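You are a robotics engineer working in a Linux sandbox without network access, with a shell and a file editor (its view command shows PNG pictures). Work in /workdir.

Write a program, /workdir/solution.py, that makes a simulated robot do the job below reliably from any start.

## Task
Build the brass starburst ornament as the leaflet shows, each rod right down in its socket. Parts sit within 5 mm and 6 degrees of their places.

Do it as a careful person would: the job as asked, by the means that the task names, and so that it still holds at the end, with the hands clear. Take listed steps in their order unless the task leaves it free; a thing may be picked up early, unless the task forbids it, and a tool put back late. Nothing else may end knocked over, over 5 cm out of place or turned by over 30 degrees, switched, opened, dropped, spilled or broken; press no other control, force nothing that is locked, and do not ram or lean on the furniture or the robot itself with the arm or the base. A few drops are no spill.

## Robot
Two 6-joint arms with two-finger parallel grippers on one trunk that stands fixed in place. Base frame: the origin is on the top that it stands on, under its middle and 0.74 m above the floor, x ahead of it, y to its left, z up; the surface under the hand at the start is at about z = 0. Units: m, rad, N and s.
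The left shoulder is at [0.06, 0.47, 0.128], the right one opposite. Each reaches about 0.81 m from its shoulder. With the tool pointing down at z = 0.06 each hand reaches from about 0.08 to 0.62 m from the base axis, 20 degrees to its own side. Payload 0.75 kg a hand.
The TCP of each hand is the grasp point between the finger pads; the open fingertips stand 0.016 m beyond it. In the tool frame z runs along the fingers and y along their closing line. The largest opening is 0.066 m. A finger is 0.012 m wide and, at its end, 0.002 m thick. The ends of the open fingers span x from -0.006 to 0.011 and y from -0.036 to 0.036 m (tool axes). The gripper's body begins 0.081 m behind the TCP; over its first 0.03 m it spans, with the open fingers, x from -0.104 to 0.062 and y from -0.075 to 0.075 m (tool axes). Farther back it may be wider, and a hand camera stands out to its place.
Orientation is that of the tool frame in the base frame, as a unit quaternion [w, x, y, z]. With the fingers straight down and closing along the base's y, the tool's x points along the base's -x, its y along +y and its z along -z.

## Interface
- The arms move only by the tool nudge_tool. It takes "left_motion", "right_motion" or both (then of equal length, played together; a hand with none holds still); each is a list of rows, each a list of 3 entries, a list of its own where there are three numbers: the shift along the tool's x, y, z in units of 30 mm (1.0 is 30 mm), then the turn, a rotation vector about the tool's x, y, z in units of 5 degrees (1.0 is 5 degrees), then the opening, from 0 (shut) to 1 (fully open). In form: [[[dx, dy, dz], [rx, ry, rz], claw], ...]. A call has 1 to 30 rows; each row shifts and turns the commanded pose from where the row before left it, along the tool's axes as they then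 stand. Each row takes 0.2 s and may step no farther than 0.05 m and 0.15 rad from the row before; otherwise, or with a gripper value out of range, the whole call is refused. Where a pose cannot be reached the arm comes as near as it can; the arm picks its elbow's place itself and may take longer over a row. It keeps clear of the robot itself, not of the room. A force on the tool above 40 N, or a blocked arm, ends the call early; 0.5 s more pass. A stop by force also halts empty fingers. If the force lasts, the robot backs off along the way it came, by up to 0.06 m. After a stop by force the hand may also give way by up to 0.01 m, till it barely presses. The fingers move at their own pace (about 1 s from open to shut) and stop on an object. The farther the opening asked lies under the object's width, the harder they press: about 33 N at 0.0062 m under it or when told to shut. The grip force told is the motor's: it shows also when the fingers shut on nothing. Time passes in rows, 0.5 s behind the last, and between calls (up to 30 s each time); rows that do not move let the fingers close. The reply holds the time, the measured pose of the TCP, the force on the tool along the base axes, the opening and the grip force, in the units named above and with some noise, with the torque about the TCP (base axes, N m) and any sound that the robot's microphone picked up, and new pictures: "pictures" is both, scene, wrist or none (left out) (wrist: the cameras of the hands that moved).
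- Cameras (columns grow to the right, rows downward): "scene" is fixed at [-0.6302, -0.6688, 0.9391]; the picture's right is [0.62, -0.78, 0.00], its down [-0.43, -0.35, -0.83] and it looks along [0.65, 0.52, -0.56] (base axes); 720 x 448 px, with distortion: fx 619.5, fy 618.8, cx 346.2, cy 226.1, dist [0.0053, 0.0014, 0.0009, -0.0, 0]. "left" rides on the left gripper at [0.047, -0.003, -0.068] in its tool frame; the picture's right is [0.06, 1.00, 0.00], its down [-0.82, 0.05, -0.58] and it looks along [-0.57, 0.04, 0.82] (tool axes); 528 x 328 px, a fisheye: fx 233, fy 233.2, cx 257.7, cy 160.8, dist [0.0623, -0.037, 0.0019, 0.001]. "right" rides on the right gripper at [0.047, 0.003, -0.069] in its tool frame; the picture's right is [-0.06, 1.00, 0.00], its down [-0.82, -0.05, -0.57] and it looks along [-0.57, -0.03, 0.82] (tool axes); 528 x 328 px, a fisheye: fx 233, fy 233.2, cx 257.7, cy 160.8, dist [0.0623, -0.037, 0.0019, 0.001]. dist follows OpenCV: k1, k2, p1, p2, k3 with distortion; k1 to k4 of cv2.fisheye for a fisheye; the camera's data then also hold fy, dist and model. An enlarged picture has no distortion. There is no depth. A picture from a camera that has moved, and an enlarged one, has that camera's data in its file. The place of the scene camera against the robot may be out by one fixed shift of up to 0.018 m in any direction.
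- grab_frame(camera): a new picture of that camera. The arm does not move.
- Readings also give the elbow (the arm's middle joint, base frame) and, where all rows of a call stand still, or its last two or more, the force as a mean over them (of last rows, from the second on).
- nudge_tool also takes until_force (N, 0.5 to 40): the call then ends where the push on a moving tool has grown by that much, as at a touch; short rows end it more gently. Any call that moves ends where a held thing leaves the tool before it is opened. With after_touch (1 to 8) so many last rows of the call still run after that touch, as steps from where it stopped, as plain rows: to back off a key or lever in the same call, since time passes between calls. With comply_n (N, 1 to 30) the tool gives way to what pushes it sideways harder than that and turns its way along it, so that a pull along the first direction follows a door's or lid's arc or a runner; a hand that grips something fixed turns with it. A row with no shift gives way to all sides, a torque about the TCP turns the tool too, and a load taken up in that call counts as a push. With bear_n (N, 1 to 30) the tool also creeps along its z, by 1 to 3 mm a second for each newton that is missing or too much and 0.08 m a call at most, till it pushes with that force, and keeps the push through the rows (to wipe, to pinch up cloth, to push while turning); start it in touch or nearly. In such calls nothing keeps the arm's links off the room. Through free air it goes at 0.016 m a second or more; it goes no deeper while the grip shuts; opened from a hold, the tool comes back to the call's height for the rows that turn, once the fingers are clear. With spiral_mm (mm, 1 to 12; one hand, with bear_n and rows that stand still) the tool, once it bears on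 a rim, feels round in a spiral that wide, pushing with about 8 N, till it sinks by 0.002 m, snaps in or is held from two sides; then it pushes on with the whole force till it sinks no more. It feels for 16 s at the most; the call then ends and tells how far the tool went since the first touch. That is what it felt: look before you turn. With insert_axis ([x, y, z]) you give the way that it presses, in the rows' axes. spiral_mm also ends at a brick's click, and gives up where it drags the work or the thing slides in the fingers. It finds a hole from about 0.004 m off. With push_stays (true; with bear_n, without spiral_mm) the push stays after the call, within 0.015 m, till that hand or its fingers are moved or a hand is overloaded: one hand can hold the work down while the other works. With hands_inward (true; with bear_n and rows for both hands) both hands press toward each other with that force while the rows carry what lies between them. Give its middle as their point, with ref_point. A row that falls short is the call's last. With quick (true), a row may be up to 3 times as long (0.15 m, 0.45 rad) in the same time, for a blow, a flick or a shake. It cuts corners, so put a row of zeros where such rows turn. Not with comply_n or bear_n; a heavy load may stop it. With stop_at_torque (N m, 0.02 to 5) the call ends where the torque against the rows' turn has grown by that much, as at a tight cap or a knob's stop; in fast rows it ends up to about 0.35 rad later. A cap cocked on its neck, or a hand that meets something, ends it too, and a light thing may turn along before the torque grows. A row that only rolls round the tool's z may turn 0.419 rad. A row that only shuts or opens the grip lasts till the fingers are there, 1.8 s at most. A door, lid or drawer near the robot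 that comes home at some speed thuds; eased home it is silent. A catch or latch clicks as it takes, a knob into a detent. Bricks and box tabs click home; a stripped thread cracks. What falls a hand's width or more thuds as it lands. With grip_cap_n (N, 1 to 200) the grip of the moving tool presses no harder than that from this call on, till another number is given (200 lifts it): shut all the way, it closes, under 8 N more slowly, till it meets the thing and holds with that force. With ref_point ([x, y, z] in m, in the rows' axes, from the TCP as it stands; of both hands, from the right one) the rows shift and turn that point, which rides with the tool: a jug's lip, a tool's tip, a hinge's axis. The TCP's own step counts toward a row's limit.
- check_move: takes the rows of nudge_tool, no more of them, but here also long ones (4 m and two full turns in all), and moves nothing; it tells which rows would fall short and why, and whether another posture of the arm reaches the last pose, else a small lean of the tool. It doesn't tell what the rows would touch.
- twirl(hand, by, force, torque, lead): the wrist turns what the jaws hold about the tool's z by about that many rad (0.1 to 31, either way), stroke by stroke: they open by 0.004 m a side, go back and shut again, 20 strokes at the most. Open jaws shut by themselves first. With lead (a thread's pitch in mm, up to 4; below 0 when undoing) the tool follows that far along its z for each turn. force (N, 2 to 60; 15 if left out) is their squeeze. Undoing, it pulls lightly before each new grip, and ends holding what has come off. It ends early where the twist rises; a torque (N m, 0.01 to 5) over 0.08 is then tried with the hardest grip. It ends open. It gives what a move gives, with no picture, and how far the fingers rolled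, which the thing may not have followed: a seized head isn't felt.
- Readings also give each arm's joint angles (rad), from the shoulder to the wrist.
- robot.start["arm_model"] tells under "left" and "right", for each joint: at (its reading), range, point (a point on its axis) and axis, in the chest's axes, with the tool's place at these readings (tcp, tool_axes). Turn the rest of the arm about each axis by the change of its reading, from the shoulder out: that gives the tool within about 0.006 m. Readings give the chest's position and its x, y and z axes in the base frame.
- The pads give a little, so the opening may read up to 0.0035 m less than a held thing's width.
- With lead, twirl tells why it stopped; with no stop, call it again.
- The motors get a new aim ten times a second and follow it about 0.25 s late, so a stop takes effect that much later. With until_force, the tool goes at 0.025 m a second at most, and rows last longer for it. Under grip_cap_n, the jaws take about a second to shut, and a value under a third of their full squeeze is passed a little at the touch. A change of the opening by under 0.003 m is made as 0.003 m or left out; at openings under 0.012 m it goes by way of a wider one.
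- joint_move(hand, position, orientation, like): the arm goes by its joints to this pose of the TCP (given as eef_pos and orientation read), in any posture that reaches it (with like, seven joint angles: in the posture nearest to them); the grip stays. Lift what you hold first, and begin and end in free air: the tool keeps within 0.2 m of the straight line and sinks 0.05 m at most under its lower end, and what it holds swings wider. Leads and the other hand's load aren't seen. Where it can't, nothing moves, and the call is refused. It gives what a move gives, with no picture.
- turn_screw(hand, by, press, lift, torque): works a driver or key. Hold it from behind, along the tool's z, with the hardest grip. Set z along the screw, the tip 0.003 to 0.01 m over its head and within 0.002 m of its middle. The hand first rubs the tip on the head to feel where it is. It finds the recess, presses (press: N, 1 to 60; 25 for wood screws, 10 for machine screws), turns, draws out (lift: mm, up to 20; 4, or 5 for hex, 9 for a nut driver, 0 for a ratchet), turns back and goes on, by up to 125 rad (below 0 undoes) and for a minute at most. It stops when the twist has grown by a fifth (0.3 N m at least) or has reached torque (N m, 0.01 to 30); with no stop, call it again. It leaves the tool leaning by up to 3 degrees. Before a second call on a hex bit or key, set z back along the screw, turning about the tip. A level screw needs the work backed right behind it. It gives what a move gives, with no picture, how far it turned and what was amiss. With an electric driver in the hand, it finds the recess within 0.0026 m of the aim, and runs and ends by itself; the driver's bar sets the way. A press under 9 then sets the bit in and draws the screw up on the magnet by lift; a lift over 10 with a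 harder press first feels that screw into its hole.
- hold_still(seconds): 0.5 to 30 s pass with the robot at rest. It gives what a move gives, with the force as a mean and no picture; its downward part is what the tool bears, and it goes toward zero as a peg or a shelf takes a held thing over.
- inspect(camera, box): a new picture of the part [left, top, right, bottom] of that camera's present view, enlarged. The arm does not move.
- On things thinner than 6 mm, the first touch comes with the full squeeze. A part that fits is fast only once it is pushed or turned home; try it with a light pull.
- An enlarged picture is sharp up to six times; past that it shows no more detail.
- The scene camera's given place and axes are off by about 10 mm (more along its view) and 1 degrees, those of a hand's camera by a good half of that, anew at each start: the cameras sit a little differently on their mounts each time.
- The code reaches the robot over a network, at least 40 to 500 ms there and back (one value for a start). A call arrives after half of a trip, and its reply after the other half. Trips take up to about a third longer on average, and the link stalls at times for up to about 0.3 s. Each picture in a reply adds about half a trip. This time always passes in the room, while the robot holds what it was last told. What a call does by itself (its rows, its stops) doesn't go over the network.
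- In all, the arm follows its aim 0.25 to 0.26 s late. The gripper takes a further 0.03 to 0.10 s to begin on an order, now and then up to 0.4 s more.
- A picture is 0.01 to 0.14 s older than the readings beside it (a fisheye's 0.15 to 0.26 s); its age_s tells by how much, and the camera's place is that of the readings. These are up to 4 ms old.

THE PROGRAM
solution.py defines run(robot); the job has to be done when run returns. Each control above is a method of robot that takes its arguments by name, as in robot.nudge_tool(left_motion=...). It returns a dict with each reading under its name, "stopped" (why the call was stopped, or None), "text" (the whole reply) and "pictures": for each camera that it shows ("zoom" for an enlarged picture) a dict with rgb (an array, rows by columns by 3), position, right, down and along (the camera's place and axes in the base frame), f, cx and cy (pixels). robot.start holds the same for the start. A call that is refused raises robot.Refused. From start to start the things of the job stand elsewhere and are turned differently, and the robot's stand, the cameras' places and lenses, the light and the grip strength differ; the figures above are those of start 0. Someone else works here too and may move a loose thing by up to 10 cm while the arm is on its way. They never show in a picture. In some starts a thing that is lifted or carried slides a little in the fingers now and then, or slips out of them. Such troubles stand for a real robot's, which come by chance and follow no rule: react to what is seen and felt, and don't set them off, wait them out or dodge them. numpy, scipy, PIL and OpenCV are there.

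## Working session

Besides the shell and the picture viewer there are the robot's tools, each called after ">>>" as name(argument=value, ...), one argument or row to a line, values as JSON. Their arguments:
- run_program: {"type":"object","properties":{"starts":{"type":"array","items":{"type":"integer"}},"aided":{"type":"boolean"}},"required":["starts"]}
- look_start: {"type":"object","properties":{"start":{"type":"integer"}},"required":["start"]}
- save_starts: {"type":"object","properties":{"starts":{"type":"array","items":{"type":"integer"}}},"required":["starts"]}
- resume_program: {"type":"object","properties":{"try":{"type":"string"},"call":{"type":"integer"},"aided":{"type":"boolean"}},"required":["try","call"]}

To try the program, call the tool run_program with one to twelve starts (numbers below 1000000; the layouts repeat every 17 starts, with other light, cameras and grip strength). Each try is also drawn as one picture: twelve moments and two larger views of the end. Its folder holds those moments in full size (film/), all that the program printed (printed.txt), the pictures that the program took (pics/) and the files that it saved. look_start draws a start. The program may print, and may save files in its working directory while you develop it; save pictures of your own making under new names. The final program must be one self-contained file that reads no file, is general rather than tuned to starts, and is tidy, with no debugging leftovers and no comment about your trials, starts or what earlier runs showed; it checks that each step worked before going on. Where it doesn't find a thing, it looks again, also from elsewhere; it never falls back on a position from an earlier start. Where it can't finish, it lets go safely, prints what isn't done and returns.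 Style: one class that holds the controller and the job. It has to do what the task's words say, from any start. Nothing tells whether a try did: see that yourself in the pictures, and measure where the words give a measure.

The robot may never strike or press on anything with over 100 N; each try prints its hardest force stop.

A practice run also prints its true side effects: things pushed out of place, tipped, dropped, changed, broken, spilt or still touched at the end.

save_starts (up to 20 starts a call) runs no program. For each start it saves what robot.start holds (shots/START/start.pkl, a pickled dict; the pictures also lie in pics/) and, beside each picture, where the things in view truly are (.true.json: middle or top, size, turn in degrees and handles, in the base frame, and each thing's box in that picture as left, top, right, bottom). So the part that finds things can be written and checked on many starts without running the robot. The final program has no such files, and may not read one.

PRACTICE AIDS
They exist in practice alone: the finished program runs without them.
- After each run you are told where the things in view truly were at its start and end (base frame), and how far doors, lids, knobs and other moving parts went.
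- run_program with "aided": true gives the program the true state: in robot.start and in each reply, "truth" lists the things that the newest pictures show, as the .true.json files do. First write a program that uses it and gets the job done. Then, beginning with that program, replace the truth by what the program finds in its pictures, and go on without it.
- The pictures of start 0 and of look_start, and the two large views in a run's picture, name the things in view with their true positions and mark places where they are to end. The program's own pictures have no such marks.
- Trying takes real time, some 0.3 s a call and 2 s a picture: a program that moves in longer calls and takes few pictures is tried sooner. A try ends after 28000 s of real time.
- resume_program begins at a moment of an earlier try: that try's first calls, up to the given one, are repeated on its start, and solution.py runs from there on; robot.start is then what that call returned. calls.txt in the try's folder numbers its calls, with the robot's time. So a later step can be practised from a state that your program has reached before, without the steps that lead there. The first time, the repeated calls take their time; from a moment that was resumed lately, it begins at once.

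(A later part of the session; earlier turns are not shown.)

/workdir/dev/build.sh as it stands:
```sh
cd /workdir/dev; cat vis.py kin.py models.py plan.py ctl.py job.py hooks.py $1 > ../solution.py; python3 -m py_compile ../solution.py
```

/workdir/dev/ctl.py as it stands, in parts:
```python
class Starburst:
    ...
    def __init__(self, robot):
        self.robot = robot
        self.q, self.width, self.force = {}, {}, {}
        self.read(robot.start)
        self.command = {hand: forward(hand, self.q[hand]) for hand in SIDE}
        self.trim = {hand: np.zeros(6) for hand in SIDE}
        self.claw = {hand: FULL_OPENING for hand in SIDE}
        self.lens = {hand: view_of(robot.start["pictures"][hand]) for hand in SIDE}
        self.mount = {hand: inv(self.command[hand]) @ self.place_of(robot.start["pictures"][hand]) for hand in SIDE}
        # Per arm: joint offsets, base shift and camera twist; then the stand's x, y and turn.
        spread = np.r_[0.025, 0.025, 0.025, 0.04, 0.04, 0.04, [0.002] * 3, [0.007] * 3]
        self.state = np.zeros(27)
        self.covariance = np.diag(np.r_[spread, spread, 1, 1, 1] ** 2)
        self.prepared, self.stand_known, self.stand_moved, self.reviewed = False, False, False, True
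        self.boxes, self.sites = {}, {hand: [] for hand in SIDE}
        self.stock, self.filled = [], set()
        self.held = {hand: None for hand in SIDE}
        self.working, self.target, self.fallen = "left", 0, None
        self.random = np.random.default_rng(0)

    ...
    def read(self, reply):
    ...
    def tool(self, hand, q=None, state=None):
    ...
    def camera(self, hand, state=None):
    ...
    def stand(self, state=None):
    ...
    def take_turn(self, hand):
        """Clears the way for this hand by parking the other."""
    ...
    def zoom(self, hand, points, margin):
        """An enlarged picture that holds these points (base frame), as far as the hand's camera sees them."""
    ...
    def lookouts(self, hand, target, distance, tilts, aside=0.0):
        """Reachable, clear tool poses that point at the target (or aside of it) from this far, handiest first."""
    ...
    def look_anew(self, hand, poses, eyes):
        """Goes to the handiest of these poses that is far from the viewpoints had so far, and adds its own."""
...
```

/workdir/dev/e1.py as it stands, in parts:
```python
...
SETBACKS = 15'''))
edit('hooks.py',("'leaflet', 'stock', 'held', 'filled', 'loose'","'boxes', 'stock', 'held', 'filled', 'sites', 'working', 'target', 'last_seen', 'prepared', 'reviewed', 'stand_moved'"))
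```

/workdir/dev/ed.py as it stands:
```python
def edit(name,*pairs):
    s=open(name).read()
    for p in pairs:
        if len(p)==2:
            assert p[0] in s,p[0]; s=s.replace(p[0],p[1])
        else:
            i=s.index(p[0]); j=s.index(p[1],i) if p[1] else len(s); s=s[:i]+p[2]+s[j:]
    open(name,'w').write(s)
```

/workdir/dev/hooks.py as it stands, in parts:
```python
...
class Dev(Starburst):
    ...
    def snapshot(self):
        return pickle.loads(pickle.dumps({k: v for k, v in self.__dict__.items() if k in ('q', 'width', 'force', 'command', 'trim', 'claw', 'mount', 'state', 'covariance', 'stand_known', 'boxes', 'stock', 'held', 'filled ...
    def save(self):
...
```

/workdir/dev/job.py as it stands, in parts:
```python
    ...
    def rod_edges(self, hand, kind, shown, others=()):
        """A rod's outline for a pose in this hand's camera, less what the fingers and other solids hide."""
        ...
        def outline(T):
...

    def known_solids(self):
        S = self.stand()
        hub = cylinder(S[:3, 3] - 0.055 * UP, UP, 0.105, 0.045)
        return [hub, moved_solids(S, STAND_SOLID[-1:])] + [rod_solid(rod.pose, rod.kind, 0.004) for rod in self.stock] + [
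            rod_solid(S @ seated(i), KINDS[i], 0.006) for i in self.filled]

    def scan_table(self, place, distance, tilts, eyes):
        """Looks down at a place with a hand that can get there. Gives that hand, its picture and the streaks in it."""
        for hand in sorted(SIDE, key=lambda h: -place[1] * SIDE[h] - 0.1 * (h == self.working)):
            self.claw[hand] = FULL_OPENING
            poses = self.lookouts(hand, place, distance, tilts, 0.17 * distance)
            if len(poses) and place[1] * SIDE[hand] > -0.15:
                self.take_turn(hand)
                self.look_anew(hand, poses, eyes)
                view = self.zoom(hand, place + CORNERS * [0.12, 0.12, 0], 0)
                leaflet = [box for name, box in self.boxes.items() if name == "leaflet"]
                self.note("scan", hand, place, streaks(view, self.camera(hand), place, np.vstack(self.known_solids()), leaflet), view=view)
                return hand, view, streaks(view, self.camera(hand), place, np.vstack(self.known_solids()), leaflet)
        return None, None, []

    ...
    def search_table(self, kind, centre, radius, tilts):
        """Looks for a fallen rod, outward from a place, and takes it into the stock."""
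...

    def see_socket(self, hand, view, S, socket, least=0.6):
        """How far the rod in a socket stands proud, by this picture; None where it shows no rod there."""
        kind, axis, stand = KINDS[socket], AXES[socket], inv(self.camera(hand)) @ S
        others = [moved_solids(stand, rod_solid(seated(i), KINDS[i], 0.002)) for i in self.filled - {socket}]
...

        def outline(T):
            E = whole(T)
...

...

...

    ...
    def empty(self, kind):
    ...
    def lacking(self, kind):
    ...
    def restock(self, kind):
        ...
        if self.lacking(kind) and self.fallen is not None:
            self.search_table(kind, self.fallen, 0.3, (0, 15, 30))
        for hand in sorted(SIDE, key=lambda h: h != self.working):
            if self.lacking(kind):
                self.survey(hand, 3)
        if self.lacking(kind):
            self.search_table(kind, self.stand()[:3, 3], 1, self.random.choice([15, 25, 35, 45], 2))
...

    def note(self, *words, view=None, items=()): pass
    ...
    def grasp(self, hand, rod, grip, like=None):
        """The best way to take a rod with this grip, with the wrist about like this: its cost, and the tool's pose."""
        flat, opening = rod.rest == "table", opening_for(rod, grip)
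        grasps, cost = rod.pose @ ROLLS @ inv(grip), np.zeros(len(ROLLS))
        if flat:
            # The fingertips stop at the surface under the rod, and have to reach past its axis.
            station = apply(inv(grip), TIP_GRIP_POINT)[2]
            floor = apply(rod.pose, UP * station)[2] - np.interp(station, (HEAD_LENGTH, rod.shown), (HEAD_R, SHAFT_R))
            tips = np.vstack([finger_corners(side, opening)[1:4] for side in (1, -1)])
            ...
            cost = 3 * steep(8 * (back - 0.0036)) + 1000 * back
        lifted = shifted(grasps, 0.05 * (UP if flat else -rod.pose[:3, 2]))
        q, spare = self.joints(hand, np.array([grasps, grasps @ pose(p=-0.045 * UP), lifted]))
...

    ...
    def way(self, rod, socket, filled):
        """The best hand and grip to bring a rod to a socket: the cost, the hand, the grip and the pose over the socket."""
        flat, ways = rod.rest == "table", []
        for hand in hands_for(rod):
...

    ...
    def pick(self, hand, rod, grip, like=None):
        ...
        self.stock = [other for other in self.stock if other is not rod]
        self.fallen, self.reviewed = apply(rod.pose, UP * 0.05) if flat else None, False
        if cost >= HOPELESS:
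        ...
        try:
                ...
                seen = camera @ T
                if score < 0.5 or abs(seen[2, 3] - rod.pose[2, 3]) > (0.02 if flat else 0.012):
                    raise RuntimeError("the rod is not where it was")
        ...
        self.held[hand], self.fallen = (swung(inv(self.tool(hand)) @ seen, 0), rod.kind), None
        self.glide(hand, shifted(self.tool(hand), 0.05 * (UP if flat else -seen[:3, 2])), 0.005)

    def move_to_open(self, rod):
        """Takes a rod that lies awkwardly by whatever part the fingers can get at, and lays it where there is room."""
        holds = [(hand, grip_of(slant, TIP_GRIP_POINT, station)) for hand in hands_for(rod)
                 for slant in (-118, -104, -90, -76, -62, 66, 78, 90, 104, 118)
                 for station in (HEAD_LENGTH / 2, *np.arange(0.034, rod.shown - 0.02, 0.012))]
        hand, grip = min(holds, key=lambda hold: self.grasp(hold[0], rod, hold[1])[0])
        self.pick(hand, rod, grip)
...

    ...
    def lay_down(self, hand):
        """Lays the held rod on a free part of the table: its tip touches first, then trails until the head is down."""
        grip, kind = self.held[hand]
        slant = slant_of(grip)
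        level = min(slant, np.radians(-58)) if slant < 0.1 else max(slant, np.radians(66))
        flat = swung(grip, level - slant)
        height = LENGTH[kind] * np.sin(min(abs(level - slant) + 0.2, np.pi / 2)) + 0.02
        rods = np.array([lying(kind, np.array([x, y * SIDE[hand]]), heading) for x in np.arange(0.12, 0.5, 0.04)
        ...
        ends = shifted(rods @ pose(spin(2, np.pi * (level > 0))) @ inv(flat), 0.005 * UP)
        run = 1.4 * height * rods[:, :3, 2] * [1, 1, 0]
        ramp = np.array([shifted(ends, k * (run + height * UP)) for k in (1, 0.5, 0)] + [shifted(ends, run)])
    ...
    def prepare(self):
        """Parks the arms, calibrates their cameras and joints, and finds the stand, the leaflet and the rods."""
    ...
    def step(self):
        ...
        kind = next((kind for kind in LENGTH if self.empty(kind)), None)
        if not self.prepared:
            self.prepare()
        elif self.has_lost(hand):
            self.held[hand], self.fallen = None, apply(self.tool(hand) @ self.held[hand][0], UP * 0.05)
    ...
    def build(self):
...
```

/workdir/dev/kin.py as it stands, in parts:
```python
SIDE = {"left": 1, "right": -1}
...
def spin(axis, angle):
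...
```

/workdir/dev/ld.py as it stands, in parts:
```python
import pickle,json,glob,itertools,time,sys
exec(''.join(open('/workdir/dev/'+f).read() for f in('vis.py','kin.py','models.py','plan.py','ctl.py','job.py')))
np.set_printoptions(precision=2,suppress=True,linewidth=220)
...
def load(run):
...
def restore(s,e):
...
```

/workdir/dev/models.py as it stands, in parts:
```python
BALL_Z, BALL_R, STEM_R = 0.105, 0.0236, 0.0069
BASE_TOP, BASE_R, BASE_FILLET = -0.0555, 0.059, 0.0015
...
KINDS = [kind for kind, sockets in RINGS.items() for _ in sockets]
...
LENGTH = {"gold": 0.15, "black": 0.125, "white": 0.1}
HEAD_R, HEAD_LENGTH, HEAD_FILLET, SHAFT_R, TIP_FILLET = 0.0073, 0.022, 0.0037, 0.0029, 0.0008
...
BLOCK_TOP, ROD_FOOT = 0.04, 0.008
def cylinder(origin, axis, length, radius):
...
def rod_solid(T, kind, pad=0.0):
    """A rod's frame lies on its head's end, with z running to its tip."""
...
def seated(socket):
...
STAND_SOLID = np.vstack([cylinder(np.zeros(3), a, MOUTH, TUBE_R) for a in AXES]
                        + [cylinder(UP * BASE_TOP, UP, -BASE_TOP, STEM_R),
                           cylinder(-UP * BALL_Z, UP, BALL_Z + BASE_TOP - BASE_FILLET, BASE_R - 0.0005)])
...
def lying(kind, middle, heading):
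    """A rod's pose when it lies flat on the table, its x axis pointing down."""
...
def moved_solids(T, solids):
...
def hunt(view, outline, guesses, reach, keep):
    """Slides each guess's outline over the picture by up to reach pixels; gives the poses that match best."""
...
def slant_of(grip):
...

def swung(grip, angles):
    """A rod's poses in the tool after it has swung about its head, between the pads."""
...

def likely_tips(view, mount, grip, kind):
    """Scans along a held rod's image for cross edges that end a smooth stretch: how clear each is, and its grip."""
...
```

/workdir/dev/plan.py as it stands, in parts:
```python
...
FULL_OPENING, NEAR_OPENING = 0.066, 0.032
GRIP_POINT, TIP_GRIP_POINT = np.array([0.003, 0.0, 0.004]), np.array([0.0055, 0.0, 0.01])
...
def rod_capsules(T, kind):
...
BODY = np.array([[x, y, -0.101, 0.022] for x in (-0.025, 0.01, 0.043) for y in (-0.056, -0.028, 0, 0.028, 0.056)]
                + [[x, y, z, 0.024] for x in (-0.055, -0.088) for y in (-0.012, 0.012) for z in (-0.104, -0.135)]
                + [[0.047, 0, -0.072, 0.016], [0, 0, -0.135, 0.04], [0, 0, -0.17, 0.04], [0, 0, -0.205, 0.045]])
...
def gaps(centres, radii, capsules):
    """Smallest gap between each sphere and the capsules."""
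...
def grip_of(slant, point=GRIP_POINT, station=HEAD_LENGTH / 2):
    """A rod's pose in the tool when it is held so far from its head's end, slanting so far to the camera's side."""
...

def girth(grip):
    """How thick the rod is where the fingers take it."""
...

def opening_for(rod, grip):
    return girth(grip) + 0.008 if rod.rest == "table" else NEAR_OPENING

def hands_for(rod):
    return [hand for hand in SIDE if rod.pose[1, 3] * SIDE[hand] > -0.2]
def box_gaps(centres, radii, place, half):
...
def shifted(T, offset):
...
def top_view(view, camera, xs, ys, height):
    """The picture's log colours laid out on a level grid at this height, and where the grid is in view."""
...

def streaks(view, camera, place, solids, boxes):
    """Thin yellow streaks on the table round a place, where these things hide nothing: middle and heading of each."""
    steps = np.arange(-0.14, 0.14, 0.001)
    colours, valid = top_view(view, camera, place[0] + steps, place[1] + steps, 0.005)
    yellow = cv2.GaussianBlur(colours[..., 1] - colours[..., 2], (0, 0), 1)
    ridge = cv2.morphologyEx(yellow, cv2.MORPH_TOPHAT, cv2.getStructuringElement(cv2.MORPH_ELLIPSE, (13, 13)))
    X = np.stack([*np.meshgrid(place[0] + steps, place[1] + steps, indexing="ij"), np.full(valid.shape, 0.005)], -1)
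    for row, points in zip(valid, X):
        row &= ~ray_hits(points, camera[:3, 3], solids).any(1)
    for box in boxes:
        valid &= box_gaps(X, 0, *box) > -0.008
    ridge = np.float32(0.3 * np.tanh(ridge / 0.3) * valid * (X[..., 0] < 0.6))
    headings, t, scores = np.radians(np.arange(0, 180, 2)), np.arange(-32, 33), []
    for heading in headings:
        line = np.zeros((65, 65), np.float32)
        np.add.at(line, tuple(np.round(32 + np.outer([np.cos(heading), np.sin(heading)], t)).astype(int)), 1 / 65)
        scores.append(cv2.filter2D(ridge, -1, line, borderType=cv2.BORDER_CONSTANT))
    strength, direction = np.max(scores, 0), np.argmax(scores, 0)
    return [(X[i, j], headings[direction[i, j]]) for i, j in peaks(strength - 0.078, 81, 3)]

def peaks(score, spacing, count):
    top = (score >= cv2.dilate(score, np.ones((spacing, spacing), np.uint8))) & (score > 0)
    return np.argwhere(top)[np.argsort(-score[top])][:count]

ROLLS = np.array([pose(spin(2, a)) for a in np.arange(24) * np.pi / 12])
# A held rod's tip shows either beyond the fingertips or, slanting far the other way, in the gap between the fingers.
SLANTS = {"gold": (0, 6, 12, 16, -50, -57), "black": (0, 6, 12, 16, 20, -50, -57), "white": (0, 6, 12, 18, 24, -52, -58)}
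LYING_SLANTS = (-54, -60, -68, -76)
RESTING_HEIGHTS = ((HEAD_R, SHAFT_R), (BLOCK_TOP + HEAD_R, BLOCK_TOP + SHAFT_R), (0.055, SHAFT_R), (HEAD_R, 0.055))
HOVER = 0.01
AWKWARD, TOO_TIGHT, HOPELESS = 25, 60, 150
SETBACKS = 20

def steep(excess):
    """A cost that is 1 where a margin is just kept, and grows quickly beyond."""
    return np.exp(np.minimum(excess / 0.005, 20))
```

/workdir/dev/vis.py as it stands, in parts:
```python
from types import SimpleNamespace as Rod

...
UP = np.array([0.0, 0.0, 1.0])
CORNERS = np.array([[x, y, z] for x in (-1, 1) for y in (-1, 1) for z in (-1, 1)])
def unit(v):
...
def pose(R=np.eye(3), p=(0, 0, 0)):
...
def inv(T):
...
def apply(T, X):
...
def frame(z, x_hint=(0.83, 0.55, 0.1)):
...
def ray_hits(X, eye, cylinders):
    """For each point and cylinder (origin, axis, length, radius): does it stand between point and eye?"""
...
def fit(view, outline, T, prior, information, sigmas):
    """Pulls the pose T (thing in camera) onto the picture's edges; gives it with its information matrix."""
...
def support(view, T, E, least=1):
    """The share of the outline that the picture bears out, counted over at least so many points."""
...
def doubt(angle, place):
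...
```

```bash
cd /workdir/dev; cat > e2.py <<'EOF'
from ed import edit
edit('plan.py',
('def streaks(','def peaks','''def streaks(view, camera, place, solids, boxes):
    """Thin yellow streaks round a place, where these things hide nothing: the eye, middle and direction of each."""
    steps, eye, height = np.arange(-0.14, 0.14, 0.001), camera[:3, 3], place[2] + 0.005
    colours, valid = top_view(view, camera, place[0] + steps, place[1] + steps, height)
    yellow = cv2.GaussianBlur(colours[..., 1] - colours[..., 2], (0, 0), 1)
    ridge = cv2.morphologyEx(yellow, cv2.MORPH_TOPHAT, cv2.getStructuringElement(cv2.MORPH_ELLIPSE, (17, 17)))
    X = np.stack([*np.meshgrid(place[0] + steps, place[1] + steps, indexing="ij"), np.full(valid.shape, height)], -1)
    ground = eye + (X - eye) * eye[2] / (eye[2] - height)
    for row, points in zip(valid, ground):
        row &= ~ray_hits(points, eye, solids).any(1)
    for box in boxes:
        valid &= box_gaps(ground, 0, *box) > -0.008
    ridge = np.float32(0.3 * np.tanh(ridge / 0.3) * valid * (X[..., 0] < 0.6))
    directions, t, scores = spin(2, np.radians(np.arange(0, 180, 1.5)))[..., 0], np.arange(-32, 33), []
    for direction in directions:
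        line = np.zeros((65, 65), np.float32)
        np.add.at(line, tuple(np.round(32 + np.outer(direction[:2], t)).astype(int)), 1 / 65)
        scores.append(cv2.filter2D(ridge, -1, line, borderType=cv2.BORDER_CONSTANT))
    strength, best = np.max(scores, 0), np.argmax(scores, 0)
    return [(eye, X[i, j], directions[best[i, j]]) for i, j in peaks(strength - 0.085, 81, 3)]

def crossings(first, second, length):
    """The poses that a rod can have if it makes these two streaks, seen from different places."""
    normals = [unit(np.cross(middle - eye, direction)) for eye, middle, direction in (first, second)]
    axis, eye, ray = np.cross(*normals), first[0], first[1] - first[0]
    if np.linalg.norm(axis) < 0.2:
        return []
    point = eye + ray * (normals[1] @ (second[0] - eye)) / (normals[1] @ ray)
    poses = [pose(frame(sense * axis), point - sense * unit(axis) * station)
             for sense in (1, -1) for station in np.arange(0.01, length, 0.004)]
    return [T for T in poses if -0.012 < apply(T, np.outer([0, length], UP))[:, 2].min() < 0.2]

def fit_jointly(sights, T):
    """Pulls a pose (base frame) onto the edges in several pictures at once."""
    for sigmas in ((6, 4), (3, 2), (1.5, 1.5)):
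        spread = np.linalg.inv(doubt(4, 0.008))
        for sight in sights:
            back, B = inv(sight.camera), np.kron(np.eye(2), sight.camera[:3, :3])
            seen, H = fit(sight.view, sight.outline, back @ T, back @ T, B.T @ np.linalg.inv(spread) @ B, sigmas)
            T, spread = sight.camera @ seen, B @ np.linalg.inv(H) @ B.T + np.linalg.inv(doubt(0.5, 0.001))
    return T

def likeness(sight, T):
    """How well one picture bears out a rod at about this pose (base frame), its head counting most."""
    T = inv(sight.camera) @ T
    T, _ = fit(sight.view, sight.outline, T, T, doubt(0.5, 0.001), (3, 2, 1.5, 1.5))
    E = sight.outline(T)
    head = E[:, 2] <= HEAD_LENGTH
    return 0.6 * support(sight.view, T, E[head], 60) + 0.4 * support(sight.view, T, E[~head], 60)

def triangulate(sights, length, known):
    """The rod that the newest picture and an earlier one agree on best: the second best likeness, and its pose."""
    new = sights[-1]
    guesses = [inv(new.camera) @ T for streak in new.streaks for sight in sights[:-1] for other in sight.streaks
               for T in crossings(streak, other, length)]
    guesses = [T for T in guesses if T[2, 3] > 0.03]
    starts = [new.camera @ T for T in hunt(new.view, new.outline, guesses, 6, 8)]
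    fits = [fit_jointly(sights[::-1], T) for T in starts + known]
    return max(((sorted(likeness(sight, T) for sight in sights)[-2], T) for T in fits), key=lambda f: f[0], default=(0, None))

'''))
edit('job.py',
('    def known_solids','    def scan_table','''    def known_solids(self, pad):
        """The brass parts of the stand and all rods that are accounted for, as cylinders."""
        S = self.stand()
        brass = np.vstack([STAND_SOLID[:-1], cylinder(-0.018 * UP, UP, 0.036, BALL_R), cylinder(BASE_TOP * UP, UP, 0.004, 0.016)])
        rods = [(rod.pose, rod.kind) for rod in self.stock] + [(S @ seated(i), KINDS[i]) for i in self.filled]
        return np.vstack([moved_solids(S, brass + pad * np.r_[np.zeros(6), 1, 1])] + [rod_solid(*rod, pad) for rod in rods])

    def sight_of(self, hand, view, kind, place):
        leaflet = [box for name, box in self.boxes.items() if name == "leaflet"]
        solids = [self.known_solids(0.001), moved_solids(self.stand(), STAND_SOLID[-1:])]
        return Sight(view=view, camera=self.camera(hand), outline=self.rod_edges(hand, kind, LENGTH[kind], solids),
                     streaks=streaks(view, self.camera(hand), place, self.known_solids(0.005), leaflet))

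'''))
edit('vis.py',('from types import SimpleNamespace as Rod','from types import SimpleNamespace as Rod, SimpleNamespace as Sight'))
EOF
python3 e2.py; cat > t.py <<'EOF'
exec(open('/workdir/dev/ld.py').read())
import multiprocessing as mp
cv2.setNumThreads(1)
run=sys.argv[1]; truth=np.array(eval(sys.argv[2])); lo,hi=int(sys.argv[3]),int(sys.argv[4])
s,L=load(run); s.note=lambda *w,**k: None; S=[]
for n,e in L.items():
    if e['words'][0]!='scan' or not lo<=n<=hi: continue
    place=e['words'][2]
    if np.linalg.norm((place-truth)[:2])>.1: continue
    v=restore(s,e); hand=e['words'][1]; kind=next(k for k in LENGTH if s.empty(k))
    g=s.sight_of(hand,v,kind,place); g.n=n; S.append(g)
    print(n,hand,g.camera[:3,3],[(round(1000*abs(unit(np.cross(m-eye,d))@(truth-eye))),) for eye,m,d in g.streaks])
S=S[:10]
def job(ij):
    t0=time.process_time(); sc,T=triangulate([S[i] for i in ij],LENGTH[kind],[])
    return [S[i].n for i in ij],round(sc,2),None if T is None else ((apply(T,UP*LENGTH[kind]/2)-truth)*1000).round(),None if T is None else T[:3,2],round(time.process_time()-t0,1)
for r in mp.Pool(8).map(job,[(i,i+1) for i in range(len(S)-1)]+[(i,i+1,i+2) for i in range(len(S)-2)]): print(*r)
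EOF
nproc; export OMP_NUM_THREADS=1; python3 t.py 015_start5 "[.243,0,.072]" 19 150; python3 t.py 015_start7 "[.102,-.056,.063]" 56 200
```

```text
2
24 left [0.32 0.17 0.24] [(1,)]
25 left [0.35 0.17 0.21] [(1,)]
27 left [0.1  0.04 0.26] [(1,)]
29 left [ 0.27 -0.01  0.29] [(2,)]
30 left [0.41 0.04 0.24] [(1,)]
33 left [0.25 0.01 0.34] [(2,)]
56 right [ 0.4  -0.13  0.31] []
57 right [ 0.42 -0.11  0.28] []
64 left [0.21 0.15 0.27] [(2,)]
66 left [ 0.1  -0.05  0.26] [(0,)]
67 left [0.   0.15 0.14] [(1,)]
69 left [0.41 0.03 0.24] [(1,)]
106 right [ 0.32 -0.22  0.24] []
108 right [ 0.32 -0.22  0.25] []
131 right [ 0.4  -0.13  0.31] []
132 right [ 0.35 -0.09  0.32] []
139 left [0.21 0.15 0.27] [(2,)]
141 left [ 0.1  -0.04  0.26] [(0,)]
143 left [0.45 0.14 0.21] [(1,)]
144 left [0.34 0.03 0.29] [(0,)]
[24, 25] 0 None None 0.1
[25, 27] 0.8 [-1. -1. -3.] [-0.25  0.2  -0.95] 0.7
[27, 29] 0.76 [-1. -0. -5.] [-0.22  0.2  -0.95] 0.7
[29, 30] 0.8 [-3. -1. -3.] [-0.2   0.22 -0.95] 0.7
[30, 33] 0.56 [-3.  1. -8.] [-0.23  0.21 -0.95] 0.7
[33, 56] 0 None None 0.1
[56, 57] 0 None None 0.1
[57, 64] 0 None None 0.1
[64, 66] 0.36 [-0. -2.  6.] [-0.23  0.21 -0.95] 0.6
[24, 25, 27] 0.84 [-2. -2. -3.] [-0.23  0.2  -0.95] 0.9
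[25, 27, 29] 0.89 [-1. -1. -2.] [-0.23  0.2  -0.95] 1.0
[27, 29, 30] 0.47 [-5. -1. -4.] [-0.19  0.22 -0.96] 1.0
[29, 30, 33] 0.81 [-3. -0. -7.] [-0.22  0.21 -0.95] 1.0
[30, 33, 56] 0 None None 0.1
[33, 56, 57] 0 None None 0.1
[56, 57, 64] 0 None None 0.1
[57, 64, 66] 0.55 [ 2. -0. -5.] [-0.24  0.2  -0.95] 0.8
67 right [-0.11 -0.16  0.24] [(3,)]
68 right [-0.09 -0.19  0.24] [(3,)]
69 right [-0.04 -0.12  0.26] [(4,)]
93 left [0.04 0.06 0.3 ] [(5,)]
94 right [ 0.18 -0.23  0.25] [(3,)]
95 right [ 0.01 -0.07  0.27] [(3,)]
97 right [0.32 0.03 0.19] [(6,)]
98 right [ 0.04 -0.08  0.31] [(4,)]
99 right [ 0.05 -0.12  0.28] [(1,)]
101 right [ 0.22 -0.23  0.2 ] [(2,)]
108 right [ 0.32 -0.03  0.24] [(5,), (9,)]
109 right [ 0.11 -0.01  0.28] [(1,)]
111 right [ 0.27 -0.19  0.2 ] [(3,)]
112 right [-0.08 -0.18  0.2 ] [(4,)]
113 right [-0.04 -0.12  0.26] [(3,)]
115 right [-0.01 -0.19  0.3 ] [(3,)]
133 right [ 0.38 -0.16  0.21] [(4,)]
134 right [ 0.12 -0.06  0.28] []
135 right [ 0.05 -0.25  0.2 ] [(2,)]
136 right [ 0.06 -0.24  0.23] [(1,)]
137 right [ 0.04 -0.22  0.21] [(1,)]
139 right [ 0.29 -0.12  0.22] [(4,)]
140 right [ 0.11 -0.05  0.29] []
144 right [ 0.21 -0.23  0.31] [(3,)]
184 right [ 0.1  -0.11  0.32] [(0,)]
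185 right [ 0.09 -0.15  0.26] [(0,)]
187 right [ 0.31 -0.03  0.2 ] [(4,)]
189 right [-0.13 -0.09  0.24] [(2,)]
190 right [-0.01 -0.3   0.17] [(2,)]
191 right [-0.02 -0.18  0.24] [(3,)]
193 right [-0.01 -0.23  0.29] [(2,)]
[67, 68] 0 None None 0.1
[68, 69] 0 None None 0.1
[69, 93] 0.36 [ 0. -9. -9.] [0.01 0.   1.  ] 0.7
[93, 94] 0 None None 0.1
[94, 95] 0.65 [ -1.  -2. -10.] [ 0.01 -0.01  1.  ] 0.7
[95, 97] 0.43 [-1. -3. 22.] [-0.01 -0.01 -1.  ] 0.6
[97, 98] 0 None None 0.1
[98, 99] 0.65 [  4.   1. -13.] [-0.02 -0.01  1.  ] 0.7
[99, 101] 0.36 [ -9.  11. -12.] [-0.07  0.11  0.99] 0.6
[67, 68, 69] 0 None None 0.0
[68, 69, 93] 0.41 [  1.  -9. -10.] [0.01 0.01 1.  ] 1.0
[69, 93, 94] 0.51 [-1. -4. 19.] [ 0.01 -0.01 -1.  ] 0.9
[93, 94, 95] 0.46 [ -1.  -6. -14.] [ 0.01 -0.02  1.  ] 1.0
[94, 95, 97] 0.63 [-2. -1. -6.] [ 0.   -0.01  1.  ] 0.7
[95, 97, 98] 0 None None 0.1
[97, 98, 99] 0.66 [  4.   1. -13.] [-0.02 -0.01  1.  ] 0.9
[98, 99, 101] 0.37 [-11.  12. -13.] [-0.09  0.12  0.99] 0.9
```

```bash
cd /workdir/dev; cat > e2.py <<'EOF'
from ed import edit
edit('plan.py',
("np.linalg.inv(doubt(0.5, 0.001))","np.linalg.inv(doubt(0.8, 0.002))"),
("doubt(0.5, 0.001), (3, 2, 1.5, 1.5))","doubt(0.8, 0.003), (5, 4, 3, 2, 1.5, 1.5))"),
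("-0.012 < apply","-0.02 < apply"),
("guesses, 6, 8)]","guesses, 6, 10)]"))
EOF
python3 e2.py; sed -i 's/^    print(n,hand/    0 and print(n,hand/; s/mp.Pool(8)/mp.Pool(2)/; s/S=S\[:10\]/S=[g for g in S if g.streaks][:12]/' t.py;  export OMP_NUM_THREADS=1; python3 t.py 015_start5 "[.243,0,.072]" 19 150; python3 t.py 015_start7 "[.102,-.056,.063]" 56 200; python3 t.py 015_start7 "[.245,.045,.005]" 17 37;  python3 t.py 015_start1 "[.308,-.143,.005]" 71 87;  python3 t.py 015_start16 "[.35,.44,.005]" 19 54
```

```text
[24, 25] 0 None None 0.1
[25, 27] 0.85 [-1. -2. -4.] [-0.25  0.21 -0.94] 0.7
[27, 29] 0.85 [-1. -0. -7.] [-0.24  0.2  -0.95] 0.8
[29, 30] 0.82 [-3. -1. -2.] [-0.2   0.22 -0.96] 0.9
[30, 33] 0.58 [ -4.  -0. -12.] [-0.24  0.23 -0.94] 0.9
[33, 64] 0.37 [ -3.  -0. -28.] [-0.25  0.23 -0.94] 0.8
[64, 66] 0.4 [-0. -2.  7.] [-0.23  0.21 -0.95] 0.7
[66, 67] 0.63 [ 0. -0. -2.] [-0.24  0.2  -0.95] 0.7
[67, 69] 0.72 [-2. -1. -3.] [-0.21  0.21 -0.95] 0.8
[69, 139] 0.4 [ -2.  -6. -13.] [-0.21  0.18 -0.96] 0.8
[139, 141] 0.39 [ 3.  1. -5.] [-0.23  0.2  -0.95] 0.8
[24, 25, 27] 0.8 [-2. -3. -3.] [-0.23  0.21 -0.95] 1.2
[25, 27, 29] 0.91 [-1. -1. -2.] [-0.23  0.2  -0.95] 1.1
[27, 29, 30] 0.82 [-5. -1. -5.] [-0.18  0.22 -0.96] 1.2
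[29, 30, 33] 0.83 [-3. -0. -8.] [-0.22  0.21 -0.95] 1.2
[30, 33, 64] 0.44 [-0. -3. -8.] [-0.2   0.2  -0.96] 1.1
[33, 64, 66] 0.63 [ 3.  1. -7.] [-0.22  0.23 -0.95] 1.2
[64, 66, 67] 0.63 [-2. -2. -2.] [-0.23  0.2  -0.95] 1.2
[66, 67, 69] 0.72 [-1. -1. -1.] [-0.22  0.2  -0.95] 1.1
[67, 69, 139] 0.44 [  1.  -7. -26.] [-0.14  0.14 -0.98] 1.1
[69, 139, 141] 0.42 [  5.   0. -10.] [-0.27  0.18 -0.95] 1.1
[67, 68] 0 None None 0.1
[68, 69] 0 None None 0.1
[69, 93] 0.49 [ 1. -7. 18.] [-0.02  0.04 -1.  ] 0.7
[93, 94] 0 None None 0.1
[94, 95] 0.65 [ -2.  -0. -10.] [ 0.02 -0.03  1.  ] 0.7
[95, 97] 0.42 [-1. -3. 22.] [-0.01 -0.01 -1.  ] 0.6
[97, 98] 0.24 [ 12.   1. -42.] [ 0.05  0.04 -1.  ] 0.1
[98, 99] 0.7 [  5.   2. -25.] [-0.03 -0.02  1.  ] 0.7
[99, 101] 0.4 [-12.  15. -23.] [-0.02 -0.01  1.  ] 0.7
[101, 108] 0.48 [-7. -5. -5.] [-0.06 -0.01  1.  ] 0.8
[108, 109] 0.34 [ -1.  -5. -28.] [0.01 0.02 1.  ] 0.7
[67, 68, 69] 0 None None 0.1
[68, 69, 93] 0.88 [ 5.  0. -6.] [0.01 0.01 1.  ] 1.0
[69, 93, 94] 0.44 [-2. -4. 18.] [ 0.   -0.02 -1.  ] 1.0
[93, 94, 95] 0.6 [  2.  -2. -13.] [ 0.04 -0.01  1.  ] 1.1
[94, 95, 97] 0.63 [-2. -0. -8.] [ 0.01 -0.03  1.  ] 0.9
[95, 97, 98] 0.35 [ 16.  -1. -51.] [ 0.01  0.03 -1.  ] 0.2
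[97, 98, 99] 0.7 [  4.   2. -17.] [-0.03 -0.01  1.  ] 1.0
[98, 99, 101] 0.41 [-11.  15. -17.] [-0.07  0.12  0.99] 1.0
[99, 101, 108] 0.47 [-15.  -6. -12.] [-0.11  0.    0.99] 1.1
[101, 108, 109] 0.52 [  1.  -5. -28.] [0.   0.02 1.  ] 0.8
[22, 23] 0 None None 0.1
[23, 30] 0.53 [  1.  -4. -12.] [-0.48  0.87 -0.11] 0.7
[30, 31] 0 None None 0.1
[31, 32] 0.6 [-0. -6. -9.] [-0.49  0.87 -0.08] 0.7
[32, 33] 0 None None 0.1
[33, 35] 0.72 [-0. -4. -2.] [-0.47  0.88 -0.03] 0.8
[22, 23, 30] 0.52 [-9. 12. -8.] [-0.49  0.86 -0.12] 1.0
[23, 30, 31] 0.88 [ 1. -3. -2.] [-0.49  0.87  0.01] 1.0
[30, 31, 32] 0.75 [ 1. -5. -9.] [-0.48  0.87 -0.08] 1.0
[31, 32, 33] 0.72 [ 1. -4. -6.] [-0.48  0.87 -0.08] 0.9
[32, 33, 35] 0.73 [ 0. -5. -2.] [-0.47  0.88 -0.04] 1.2
[78, 79] 0.51 [-3. -1. -3.] [ 0.54  0.83 -0.08] 0.8
[79, 81] 0.28 [-2. -0. -9.] [ 0.53  0.85 -0.01] 0.9
[81, 83] 0.62 [ -2.   2. -10.] [ 0.56  0.83 -0.02] 0.9
[83, 85] 0.66 [-2.  0. -6.] [ 0.55  0.83 -0.04] 0.8
[78, 79, 81] 0.31 [-1. -2. -8.] [ 0.53  0.85 -0.  ] 1.2
[79, 81, 83] 0.64 [ -3.   1. -10.] [ 0.55  0.84 -0.01] 1.4
[81, 83, 85] 0.61 [-2. -1. -6.] [ 0.56  0.83 -0.02] 1.3
[48, 50] 0.62 [  3.   3. -14.] [ 0.24 -0.97 -0.09] 0.9
[50, 52] 0.61 [ -3.   1. -17.] [ 0.19 -0.96 -0.19] 0.8
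[48, 50, 52] 0.73 [ -2.   2. -18.] [ 0.2  -0.96 -0.18] 1.1
```

```bash
cd /workdir/dev; cat > e2.py <<'EOF'
from ed import edit
edit('plan.py',
("RESTING_HEIGHTS = ((HEAD_R, SHAFT_R), (BLOCK_TOP + HEAD_R, BLOCK_TOP + SHAFT_R), (0.055, SHAFT_R), (HEAD_R, 0.055))\n",
 "ODD_SLANTS = (-175, -160, -140, -118, -104, -90, -76, -62, 0, 25, 45, 66, 78, 90, 104, 118)\n"),
("SETBACKS = 20","SETBACKS, SEARCHES = 20, 3"),
('def hands_for(rod):','''def is_flat(rod):
    return rod.rest == "table" and abs(rod.pose[2, 2]) < 0.6

def hands_for(rod):'''),
('''    return girth(grip) + 0.008 if rod.rest == "table" else NEAR_OPENING''','''    return girth(grip) + (0.008 if is_flat(rod) else 0.012) if rod.rest == "table" else NEAR_OPENING'''))
edit('models.py',
('def swung(grip, angles):','def likely_tips','''def swung(grip, angles, station=HEAD_LENGTH / 2):
    """A rod's poses in the tool after it has swung between the pads, about a point so far from its head's end."""
    pivot = apply(grip, UP * station)
    T = np.tile(pose(p=pivot), np.shape(angles) + (1, 1))
    T[..., :3, :3] = spin(1, angles)
    return T @ pose(p=-pivot) @ pose(frame(grip[:3, 2], np.cross([0, 1, 0], grip[:3, 2])), grip[:3, 3])

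'''))
edit('plan.py',
('def girth(grip):','def opening_for','''def station_of(grip):
    """How far from its head's end the fingers take the rod."""
    return apply(inv(grip), TIP_GRIP_POINT)[2]

def girth(grip):
    return 2 * (HEAD_R if station_of(grip) < HEAD_LENGTH + 0.004 else SHAFT_R)

'''))
edit('ctl.py',("self.working, self.target, self.fallen = \"left\", 0, None","self.working, self.target, self.fallen, self.vain_searches = \"left\", 0, None, 0"))
edit('job.py',
('    def sight_of','    def see_socket','''    def scan(self, kind, place, distance, tilts, eyes):
        """Looks at a place with a hand that can get there, for a stray rod. Gives a list of that sight, or of none."""
        for hand in sorted(SIDE, key=lambda h: -place[1] * SIDE[h] - 0.1 * (h == self.working)):
            self.claw[hand] = FULL_OPENING
            poses = self.lookouts(hand, place, distance, tilts, 0.17 * distance)
            if len(poses) and place[1] * SIDE[hand] > -0.15:
                self.take_turn(hand)
                self.look_anew(hand, poses, eyes)
                view, camera = self.zoom(hand, place + CORNERS * [0.12, 0.12, 0], 0), self.camera(hand)
                leaflet = [box for name, box in self.boxes.items() if name == "leaflet"]
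                solids = [self.known_solids(0.001), moved_solids(self.stand(), STAND_SOLID[-1:])]
                self.note("scan", hand, place, [s[1] for s in streaks(view, camera, place, self.known_solids(0.005), leaflet)], view=view)
                return [Sight(view=view, camera=camera, outline=self.rod_edges(hand, kind, LENGTH[kind], solids),
                              streaks=streaks(view, camera, place, self.known_solids(0.005), leaflet))]
        return []

    def examine(self, kind, sight, place):
        """Looks at a streak from close by and from several sides: how much it is like a rod, and the rod's pose."""
        sights, eyes, (score, T) = [sight], [sight.camera[:3, 3]], (0, None)
        for tilts in ((15, 30), (15, 30), (30, 45), (0, 15, 30), (30, 45)):
            new = self.scan(kind, place, 0.21, tilts, eyes)
            if not new:
                break
            sights += new
            score, T = triangulate(sights, LENGTH[kind], [T] if score else [])
            self.note("lying", score, *([apply(T, np.outer([0.011, LENGTH[kind]], UP)).ravel() * 1000] if score else []), view=new[0].view, items=[(inv(new[0].camera) @ T, new[0].outline(inv(new[0].camera) @ T))] if score else [])
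            if score > 0.45:
                place = np.maximum(apply(T, UP * LENGTH[kind] * 0.4), [-1, -1, 0])
            if len(sights) > 2 and not 0.06 * len(sights) + 0.1 < score < 0.7:
                break
        return score, T

    def search(self, kind, centre, radius, tilts):
        """Looks for a fallen rod on the table and in the ornament, outward from a place, and takes it into the stock."""
        places = [np.array([x, y, 0]) for x in np.arange(0, 0.6, 0.13) for y in np.arange(-0.52, 0.5, 0.13)]
        places += [centre * [1, 1, 0]] + [self.stand()[:3, 3] + height * UP for height in (-0.04, 0.01, 0.06)]
        examined, eyes, (score, T) = [], [], (0, None)
        for place in sorted(places, key=lambda place: np.linalg.norm((place - centre)[:2]) + place[2]):
            if score > 0.65 or np.linalg.norm((place - centre)[:2]) > radius:
                continue
            for sight in self.scan(kind, place, 0.26, tilts, eyes if place[2] else []):
                for _, middle, _ in sight.streaks:
                    if score <= 0.65 and all(np.linalg.norm(middle - other) > 0.04 for other in examined):
                        examined.append(middle)
                        score, T = max((score, T), self.examine(kind, sight, middle), key=lambda f: f[0])
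        if score > 0.5:
            ends = apply(T, np.outer([0, LENGTH[kind]], UP))
            if ends[:, 2].min() < 0.015 and np.ptp(ends[:, 2]) < 0.03:
                T = lying(kind, ends.mean(0), np.arctan2(T[1, 2], T[0, 2]))
            else:
                T = pose(frame(T[:3, 2], -UP + 0.001), T[:3, 3] + UP * max(SHAFT_R - ends[:, 2].min(), 0))
            self.stock.append(Rod(kind=kind, pose=T, shown=LENGTH[kind], rest="table", share=1))

'''),
('self.search_table(','self.search('),
('''        if self.lacking(kind):
            raise RuntimeError(f"a {kind}-tipped''','''        if self.lacking(kind):
            self.vain_searches += 1
            raise RuntimeError(f"a {kind}-tipped'''),
('''        if not self.prepared:
            self.prepare()
        elif self.has_lost''','''        if self.vain_searches == SEARCHES:
            return False
        if not self.prepared:
            self.prepare()
        elif self.has_lost'''),
('''        flat, opening = rod.rest == "table", opening_for(rod, grip)
        grasps, cost = rod.pose @ ROLLS @ inv(grip), np.zeros(len(ROLLS))
''','''        flat, opening = is_flat(rod), opening_for(rod, grip)
        grasps, cost = rod.pose @ ROLLS @ inv(grip), np.zeros(len(ROLLS))
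'''),
("            station = apply(inv(grip), TIP_GRIP_POINT)[2]\n","            station = station_of(grip)\n"),
("lifted = shifted(grasps, 0.05 * (UP if flat else -rod.pose[:3, 2]))","lifted = shifted(grasps, lift_of(rod, rod.pose))"),
('''        flat, ways = rod.rest == "table", []''','''        flat, ways = is_flat(rod), []'''),
('''        flat, opening = rod.rest == "table", opening_for(rod, grip)
        cost, grasp =''','''        flat, stray, opening = is_flat(rod), rod.rest == "table", opening_for(rod, grip)
        cost, grasp ='''),
("apply(rod.pose, UP * 0.05) if flat else None","apply(rod.pose, UP * 0.05) if stray else None"),
("(0.02 if flat else 0.012)","(0.02 if stray else 0.012)"),
("shifted(self.tool(hand), 0.05 * (UP if flat else -seen[:3, 2])), 0.005)","shifted(self.tool(hand), lift_of(rod, seen)), 0.005)"),
('''        holds = [(hand, grip_of(slant, TIP''','        hand, grip = min(holds','''        grips = [grip_of(slant, TIP_GRIP_POINT, station) for slant in ODD_SLANTS
                 for station in (HEAD_LENGTH / 2, *np.arange(0.034, rod.shown - 0.012, 0.012)[:20 * (abs(slant) > 60)])]
        holds = [(hand, grip) for hand in hands_for(rod) for grip in grips
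                 if gaps(BODY[:, :3], BODY[:, 3], rod_capsules(grip, rod.kind)).min() > 0.008]
'''),
('''        level = min(slant, np.radians(-58)) if slant < 0.1 else max(slant, np.radians(66))
        flat = swung(grip, level - slant)
''','''        level = np.clip(slant, *np.radians((-118, -58) if slant < 0.1 else (66, 118)))
        flat = swung(grip, level - slant, station_of(grip))
'''),
("run = 1.4 * height * rods[:, :3, 2] * [1, 1, 0]","run = 1.4 * height * rods[:, :3, 2] * [1, 1, 0] * np.sign(np.cos(slant))"),
("its tip touches first, then trails until the head is down.","its far end touches first, then trails until all is down."),
)
edit('plan.py',('def hands_for(rod):','''def lift_of(rod, T):
    """The first move with a rod that has been taken at this pose."""
    return -0.05 * T[:3, 2] if rod.rest != "table" else 0.05 * UP if is_flat(rod) else 0.012 * UP

def hands_for(rod):'''))
edit('hooks.py',("'stand_moved')","'stand_moved', 'vain_searches')"))
EOF
python3 e2.py; grep -n "def is_flat" -A3 plan.py; grep -n "def opening_for" -A3 plan.py; cat > t.py <<'EOF'
exec(open('/workdir/dev/ld.py').read())
for run,n,kind,mid,ax in (('015_start5',25,'gold',[.243,0,.072],[-.23,.2,-.95]),('015_start7',95,'black',[.102,-.056,.063],[0,0,1])):
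    s,L=load(run); restore(s,L[n]); s.note=lambda *w,**k: print(*w)
    ax=unit(ax); rod=Rod(kind=kind,pose=pose(frame(ax,-UP+.001),mid-ax*LENGTH[kind]/2),shown=LENGTH[kind],rest='table',share=1); s.stock.append(rod)
    w=s.way(rod,s.target,s.filled); print(run,w[:2],np.degrees(slant_of(w[2])))
    def pick(hand,rod,grip): print(hand,np.degrees(slant_of(grip)),station_of(grip),s.grasp(hand,rod,grip)[0],s.last,s.grasp(hand,rod,grip)[1][:3,2]); s.held[hand]=(grip,kind); s.stock.remove(rod) if 0 else 0
    s.pick=pick; s.travel=lambda *a,**k:1/0; t0=time.time()
    try: s.move_to_open(rod)
    except ZeroDivisionError: print(time.time()-t0)
EOF
python3 t.py; grep -n "grab_frame" ../runs/015_start5/calls.txt | sed -n 1,8p | cut -c1-150;  grep -n "grab_frame" ../runs/015_start7/calls.txt | sed -n 1,9p | cut -c1-150; ls old
```

```text
57:def is_flat(rod):
58-    return rod.rest == "table" and abs(rod.pose[2, 2]) < 0.6
59-
60-def lift_of(rod, T):
54:def opening_for(rod, grip):
55-    return girth(grip) + (0.008 if is_flat(rod) else 0.012) if rod.rest == "table" else NEAR_OPENING
56-
57-def is_flat(rod):
015_start5 (np.float64(10.547420134974898), 'right') 12.0
left -62.0 0.05799999999999999 0.20807352679354546 (np.float64(0.025875728211519646), np.float64(0.022970245163747172), np.int64(45), 0) [-0.07 -0.77 -0.64]
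LAY left [-62. -62.] [0.06 0.2  0.01] [ 0.87 -0.5  -0.03] [0.05 0.05 0.04] 0.03336763396954804 0.15302011570400642
3.3875515460968018
015_start7 (np.float64(485166213.4619501), 'right') -57.00000000000001
right 118.00000000000001 0.09399999999999999 0.012797152197246874 (np.float64(0.04248614363875818), np.float64(0.03641939288004977), np.int64(195), 0) [ 0.44  0.76 -0.47]
LAY right [118. 118.] [ 0.45 -0.19  0.01] [ 0.5  -0.87 -0.04] [0.06 0.06 0.05] 0.03187638571265518 0.1678558190303811
3.174245595932007
7:7 6.1 s grab_frame
8:8 6.3 s grab_frame
9:9 6.5 s grab_frame
25:25 58.3 s grab_frame
27:27 61.8 s grab_frame
70:70 184.6 s grab_frame
7:7 8.8 s grab_frame
8:8 9.5 s grab_frame
9:9 10.2 s grab_frame
20:20 46.7 s grab_frame
22:22 50.6 s grab_frame
61:61 187.4 s grab_frame
174:174 418.6 s grab_frame
ba.py
base.py
base2.py
ctl.py
err.py
err2.py
err3.py
exp1.py
exp2.py
fing.py
fric.py
fric2.py
geo.py
hooks.py
job.py
kin.py
lay.py
ld.py
lib.py
models.py
mont.py
plan.py
plantest.py
plot.py
reach.py
rodgeo.py
room.py
sheet.py
sm.py
t.py
vis.py
```

```bash
cd /workdir/dev; cat > exp5.py <<'EOF'
def run(robot):
    import glob
    RUN, N, LIMIT = open('/workdir/dev/resume.txt').read().split()
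    d = glob.glob('/workdir/runs/' + RUN + '*')[0]
    e = [e for e in pickle.load(open(d + '/log.pkl', 'rb')) if e['n'] == int(N)][0]
    class Old: start = pickle.load(open('/workdir/shots/%d/start.pkl' % (int(d.split('start')[1]) % 17), 'rb'))
    s = Dev(Old); s.robot = robot
    s.__dict__.update({k: v for k, v in e.items() if k not in ('n', 'words', 'pic', 'items')})
    s.read(robot.hold_still(seconds=0.5))
    step, n0 = s.step, len(s.filled)
    s.step = lambda: len(s.filled) < n0 + int(LIMIT) and step()
    try: s.build()
    except Exception: print(traceback.format_exc(), file=s.file, flush=True); print(traceback.format_exc()[-300:])
    s.save()
EOF
echo "015_start7 56 1" > resume.txt; sh build.sh exp5.py
```

```text
(no output)
```

>>> resume_program(
  try="015_start7",
  call=174,
)

```text
start 7: the program ran to its end; ended at 687 s after 101 calls; force stops 0; side effects: none; picture: runs/016_start7/film.png
truly, at the start (base frame, m): starburst stand middle [0.163, -0.003, 0.076], turned -44.0 degrees; long gold-tipped rod middle [0.348, 0.365, 0.083], turned -93.0 degrees; black-tipped rod middle [0.291, 0.424, 0.071], turned -93.0 degrees; black-tipped rod middle [0.285, 0.312, 0.071], turned -93.0 degrees; black-tipped rod middle [0.342, 0.253, 0.071], turned -93.0 degrees; black-tipped rod middle [0.248, -0.278, 0.071], turned -91.0 degrees; black-tipped rod middle [0.309, -0.223, 0.071], turned -91.0 degrees; black-tipped rod middle [0.308, -0.335, 0.071], turned -91.0 degrees; short white-tipped rod middle [0.288, 0.368, 0.058], turned -93.0 degrees; short white-tipped rod middle [0.351, 0.42, 0.058], turned -93.0 degrees; short white-tipped rod middle [0.345, 0.309, 0.058], turned -93.0 degrees; short white-tipped rod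 middle [0.249, -0.222, 0.058], turned -91.0 degrees; short white-tipped rod middle [0.247, -0.39, 0.058], turned -91.0 degrees; short white-tipped rod middle [0.308, -0.279, 0.058], turned -91.0 degrees; oak rod block middle [0.278, -0.306, 0.02], turned -91.0 degrees; oak rod block middle [0.316, 0.338, 0.02], turned -93.0 degrees
truly, at the end (base frame, m): starburst stand middle [0.163, -0.003, 0.076], turned -44.0 degrees; long gold-tipped rod middle [0.163, 0.0, 0.204], turned 124.0 degrees; black-tipped rod middle [0.291, 0.424, 0.071], turned -93.0 degrees; black-tipped rod middle [0.285, 0.312, 0.071], turned -93.0 degrees; black-tipped rod middle [0.342, 0.253, 0.071], turned -93.0 degrees; black-tipped rod middle [0.248, -0.278, 0.071], turned -91.0 degrees; black-tipped rod middle [0.191, -0.031, 0.182], turned -34.0 degrees; black-tipped rod middle [0.153, -0.042, 0.182], turned -17.0 degrees; short white-tipped rod middle [0.288, 0.368, 0.058], turned -93.0 degrees; short white-tipped rod middle [0.351, 0.42, 0.058], turned -93.0 degrees; short white-tipped rod middle [0.345, 0.309, 0.058], turned -93.0 degrees; short white-tipped rod middle [0.249, -0.222, 0.058], turned -91.0 degrees; short white-tipped rod middle [0.247, -0.39, 0.058], turned -91.0 degrees; short white-tipped rod middle [0.308, -0.279, 0.058], turned -91.0 degrees; oak rod block middle [0.278, -0.306, 0.02], turned -91.0 degrees; oak rod block middle [0.316, 0.338, 0.02], turned -93.0 degrees
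Setback: a fallen rod had to be moved into the open first
Not done: 4 black-tipped, 6 white-tipped rod(s) not set.
real 238 cpu 34
```

```bash
cd /workdir/dev; grep -vE "tip |scan|socket" ../runs/016_start7/notes.txt | cut -c1-150 | head -40; echo "015_start5 19 1" > resume.txt
```

```text
423 #1 stand right 0.79 [ 0.31 -0.39 -0.34] [ 0.54 -0.37 -0.09]
432 #3 stand right 0.78 [ 0.73 -0.83  0.17] [ 0.25  0.79 -0.03]
439 #5 stand right 0.78 [ 0.3   0.22 -0.  ] [0.18 0.65 0.2 ]
453 #7 stand right 0.79 [0.24 0.83 0.73] [-0.03 -0.41  0.07]
463 #9 stand right 0.73 [-0.09 -0.06 -0.25] [ 0.38 -0.54  0.05]
463  REVIEW [0, 6] [] [[-0.0, -1.0, 0.0, -3.0, -1.0], [], [], [], [], [7.0], [-2.0, -2.0, -0.0, 0.0], [], [], [], [], [], [18.0]]
481 #13 lying 0.58 [ 96.5  -57.38   6.1   87.79 -52.38 119.66]
491 #15 lying 0.6 [ 97.33 -57.06   6.97  92.24 -54.71 120.84]
498 #17 lying 0.83 [100.1  -54.19  -1.53 100.94 -52.29 112.45]
498  PICK right black table [ 0.1  -0.05  0.  ] 118.0 0.0058 0.0129 0.0573 0.0358 165 0
510 #18 pick 0.84 [ 2.34 -4.55 -0.68] [-0.48 -1.2   0.01]
512 #19 pick 0.88 [ 0.37 -0.41 -0.41] [0.03 0.12 0.  ]
517  left [ 0.5   0.06 -0.95] [-1.   0.8  0.5]
519  width 0.0048 [-0.4  2.   0.6]
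521  LAY right [117.93 117.93] [ 0.45 -0.19  0.01] [ 0.5  -0.87 -0.04] [0.06 0.06 0.05] 0.0315 0.17
549  TROUBLE a fallen rod had to be moved into the open first
554 #20 stand right 0.76 [ 0.18 -0.43 -0.2 ] [0.37 0.74 0.02]
564 #22 stand right 0.76 [-0.24 -0.18 -0.21] [ 0.32 -0.3   0.12]
564  REVIEW [0, 6] [] [[-1.0, -2.0], [], [], [], [], [], [-2.0, 1.0], [], [], [], [], [], []]
579 #26 lying 0
586 #28 lying 0.75 [ 452.49 -194.61    5.64  510.07 -292.93    2.1 ]
586  PICK right black table [ 0.45 -0.19  0.01] -54.0 0.0146 0.66 0.0506 0.0301 0 0.0003
602 #29 pick 0.97 [ 0.52  1.25 -0.42] [-0.35 -0.19 -0.37]
605 #30 pick 0.97 [-0.46  0.71  0.22] [ 0.    0.   -0.03]
614  left [-1.24  1.79 -0.22] [-1.1  1.2  3.4]
616  width 0.0133 [-1.7  0.8  4.3]
619 #31 held 0.14 0 [ 3.17 -0.04 13.21] [-57.46   0.87] tipmove [-4.84  0.2 ] 0.0133 [(-0.09, -54.4), (-1.0, -54.0)]
619  INSERT right 5 0.13 0.0861 0.0398
619  gate 0.47 0.086 0.05 [266.42 103.89] 0.11
642 #32 stand right 0.71 [0.5  0.35 1.65] [-0.15  0.11  0.06]
642 #33 held 0.2 0 [ 4.66  0.18 10.61] [-54.07   0.03] tipmove [ 5.35 -1.4 ] 0.0133 [(0.01, -59.9), (-1.0, -57.5)]
646 #34 stand right 0.79 [-0.23 -1.06  1.48] [-0.04  0.53  0.21]
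646 #35 confirm 0.69 [ 0.05  9.1  -7.65] [-0.05 -0.2  -0.06]
665    off 0.5 [-0.47  0.15  3.41]
673  feed True
```

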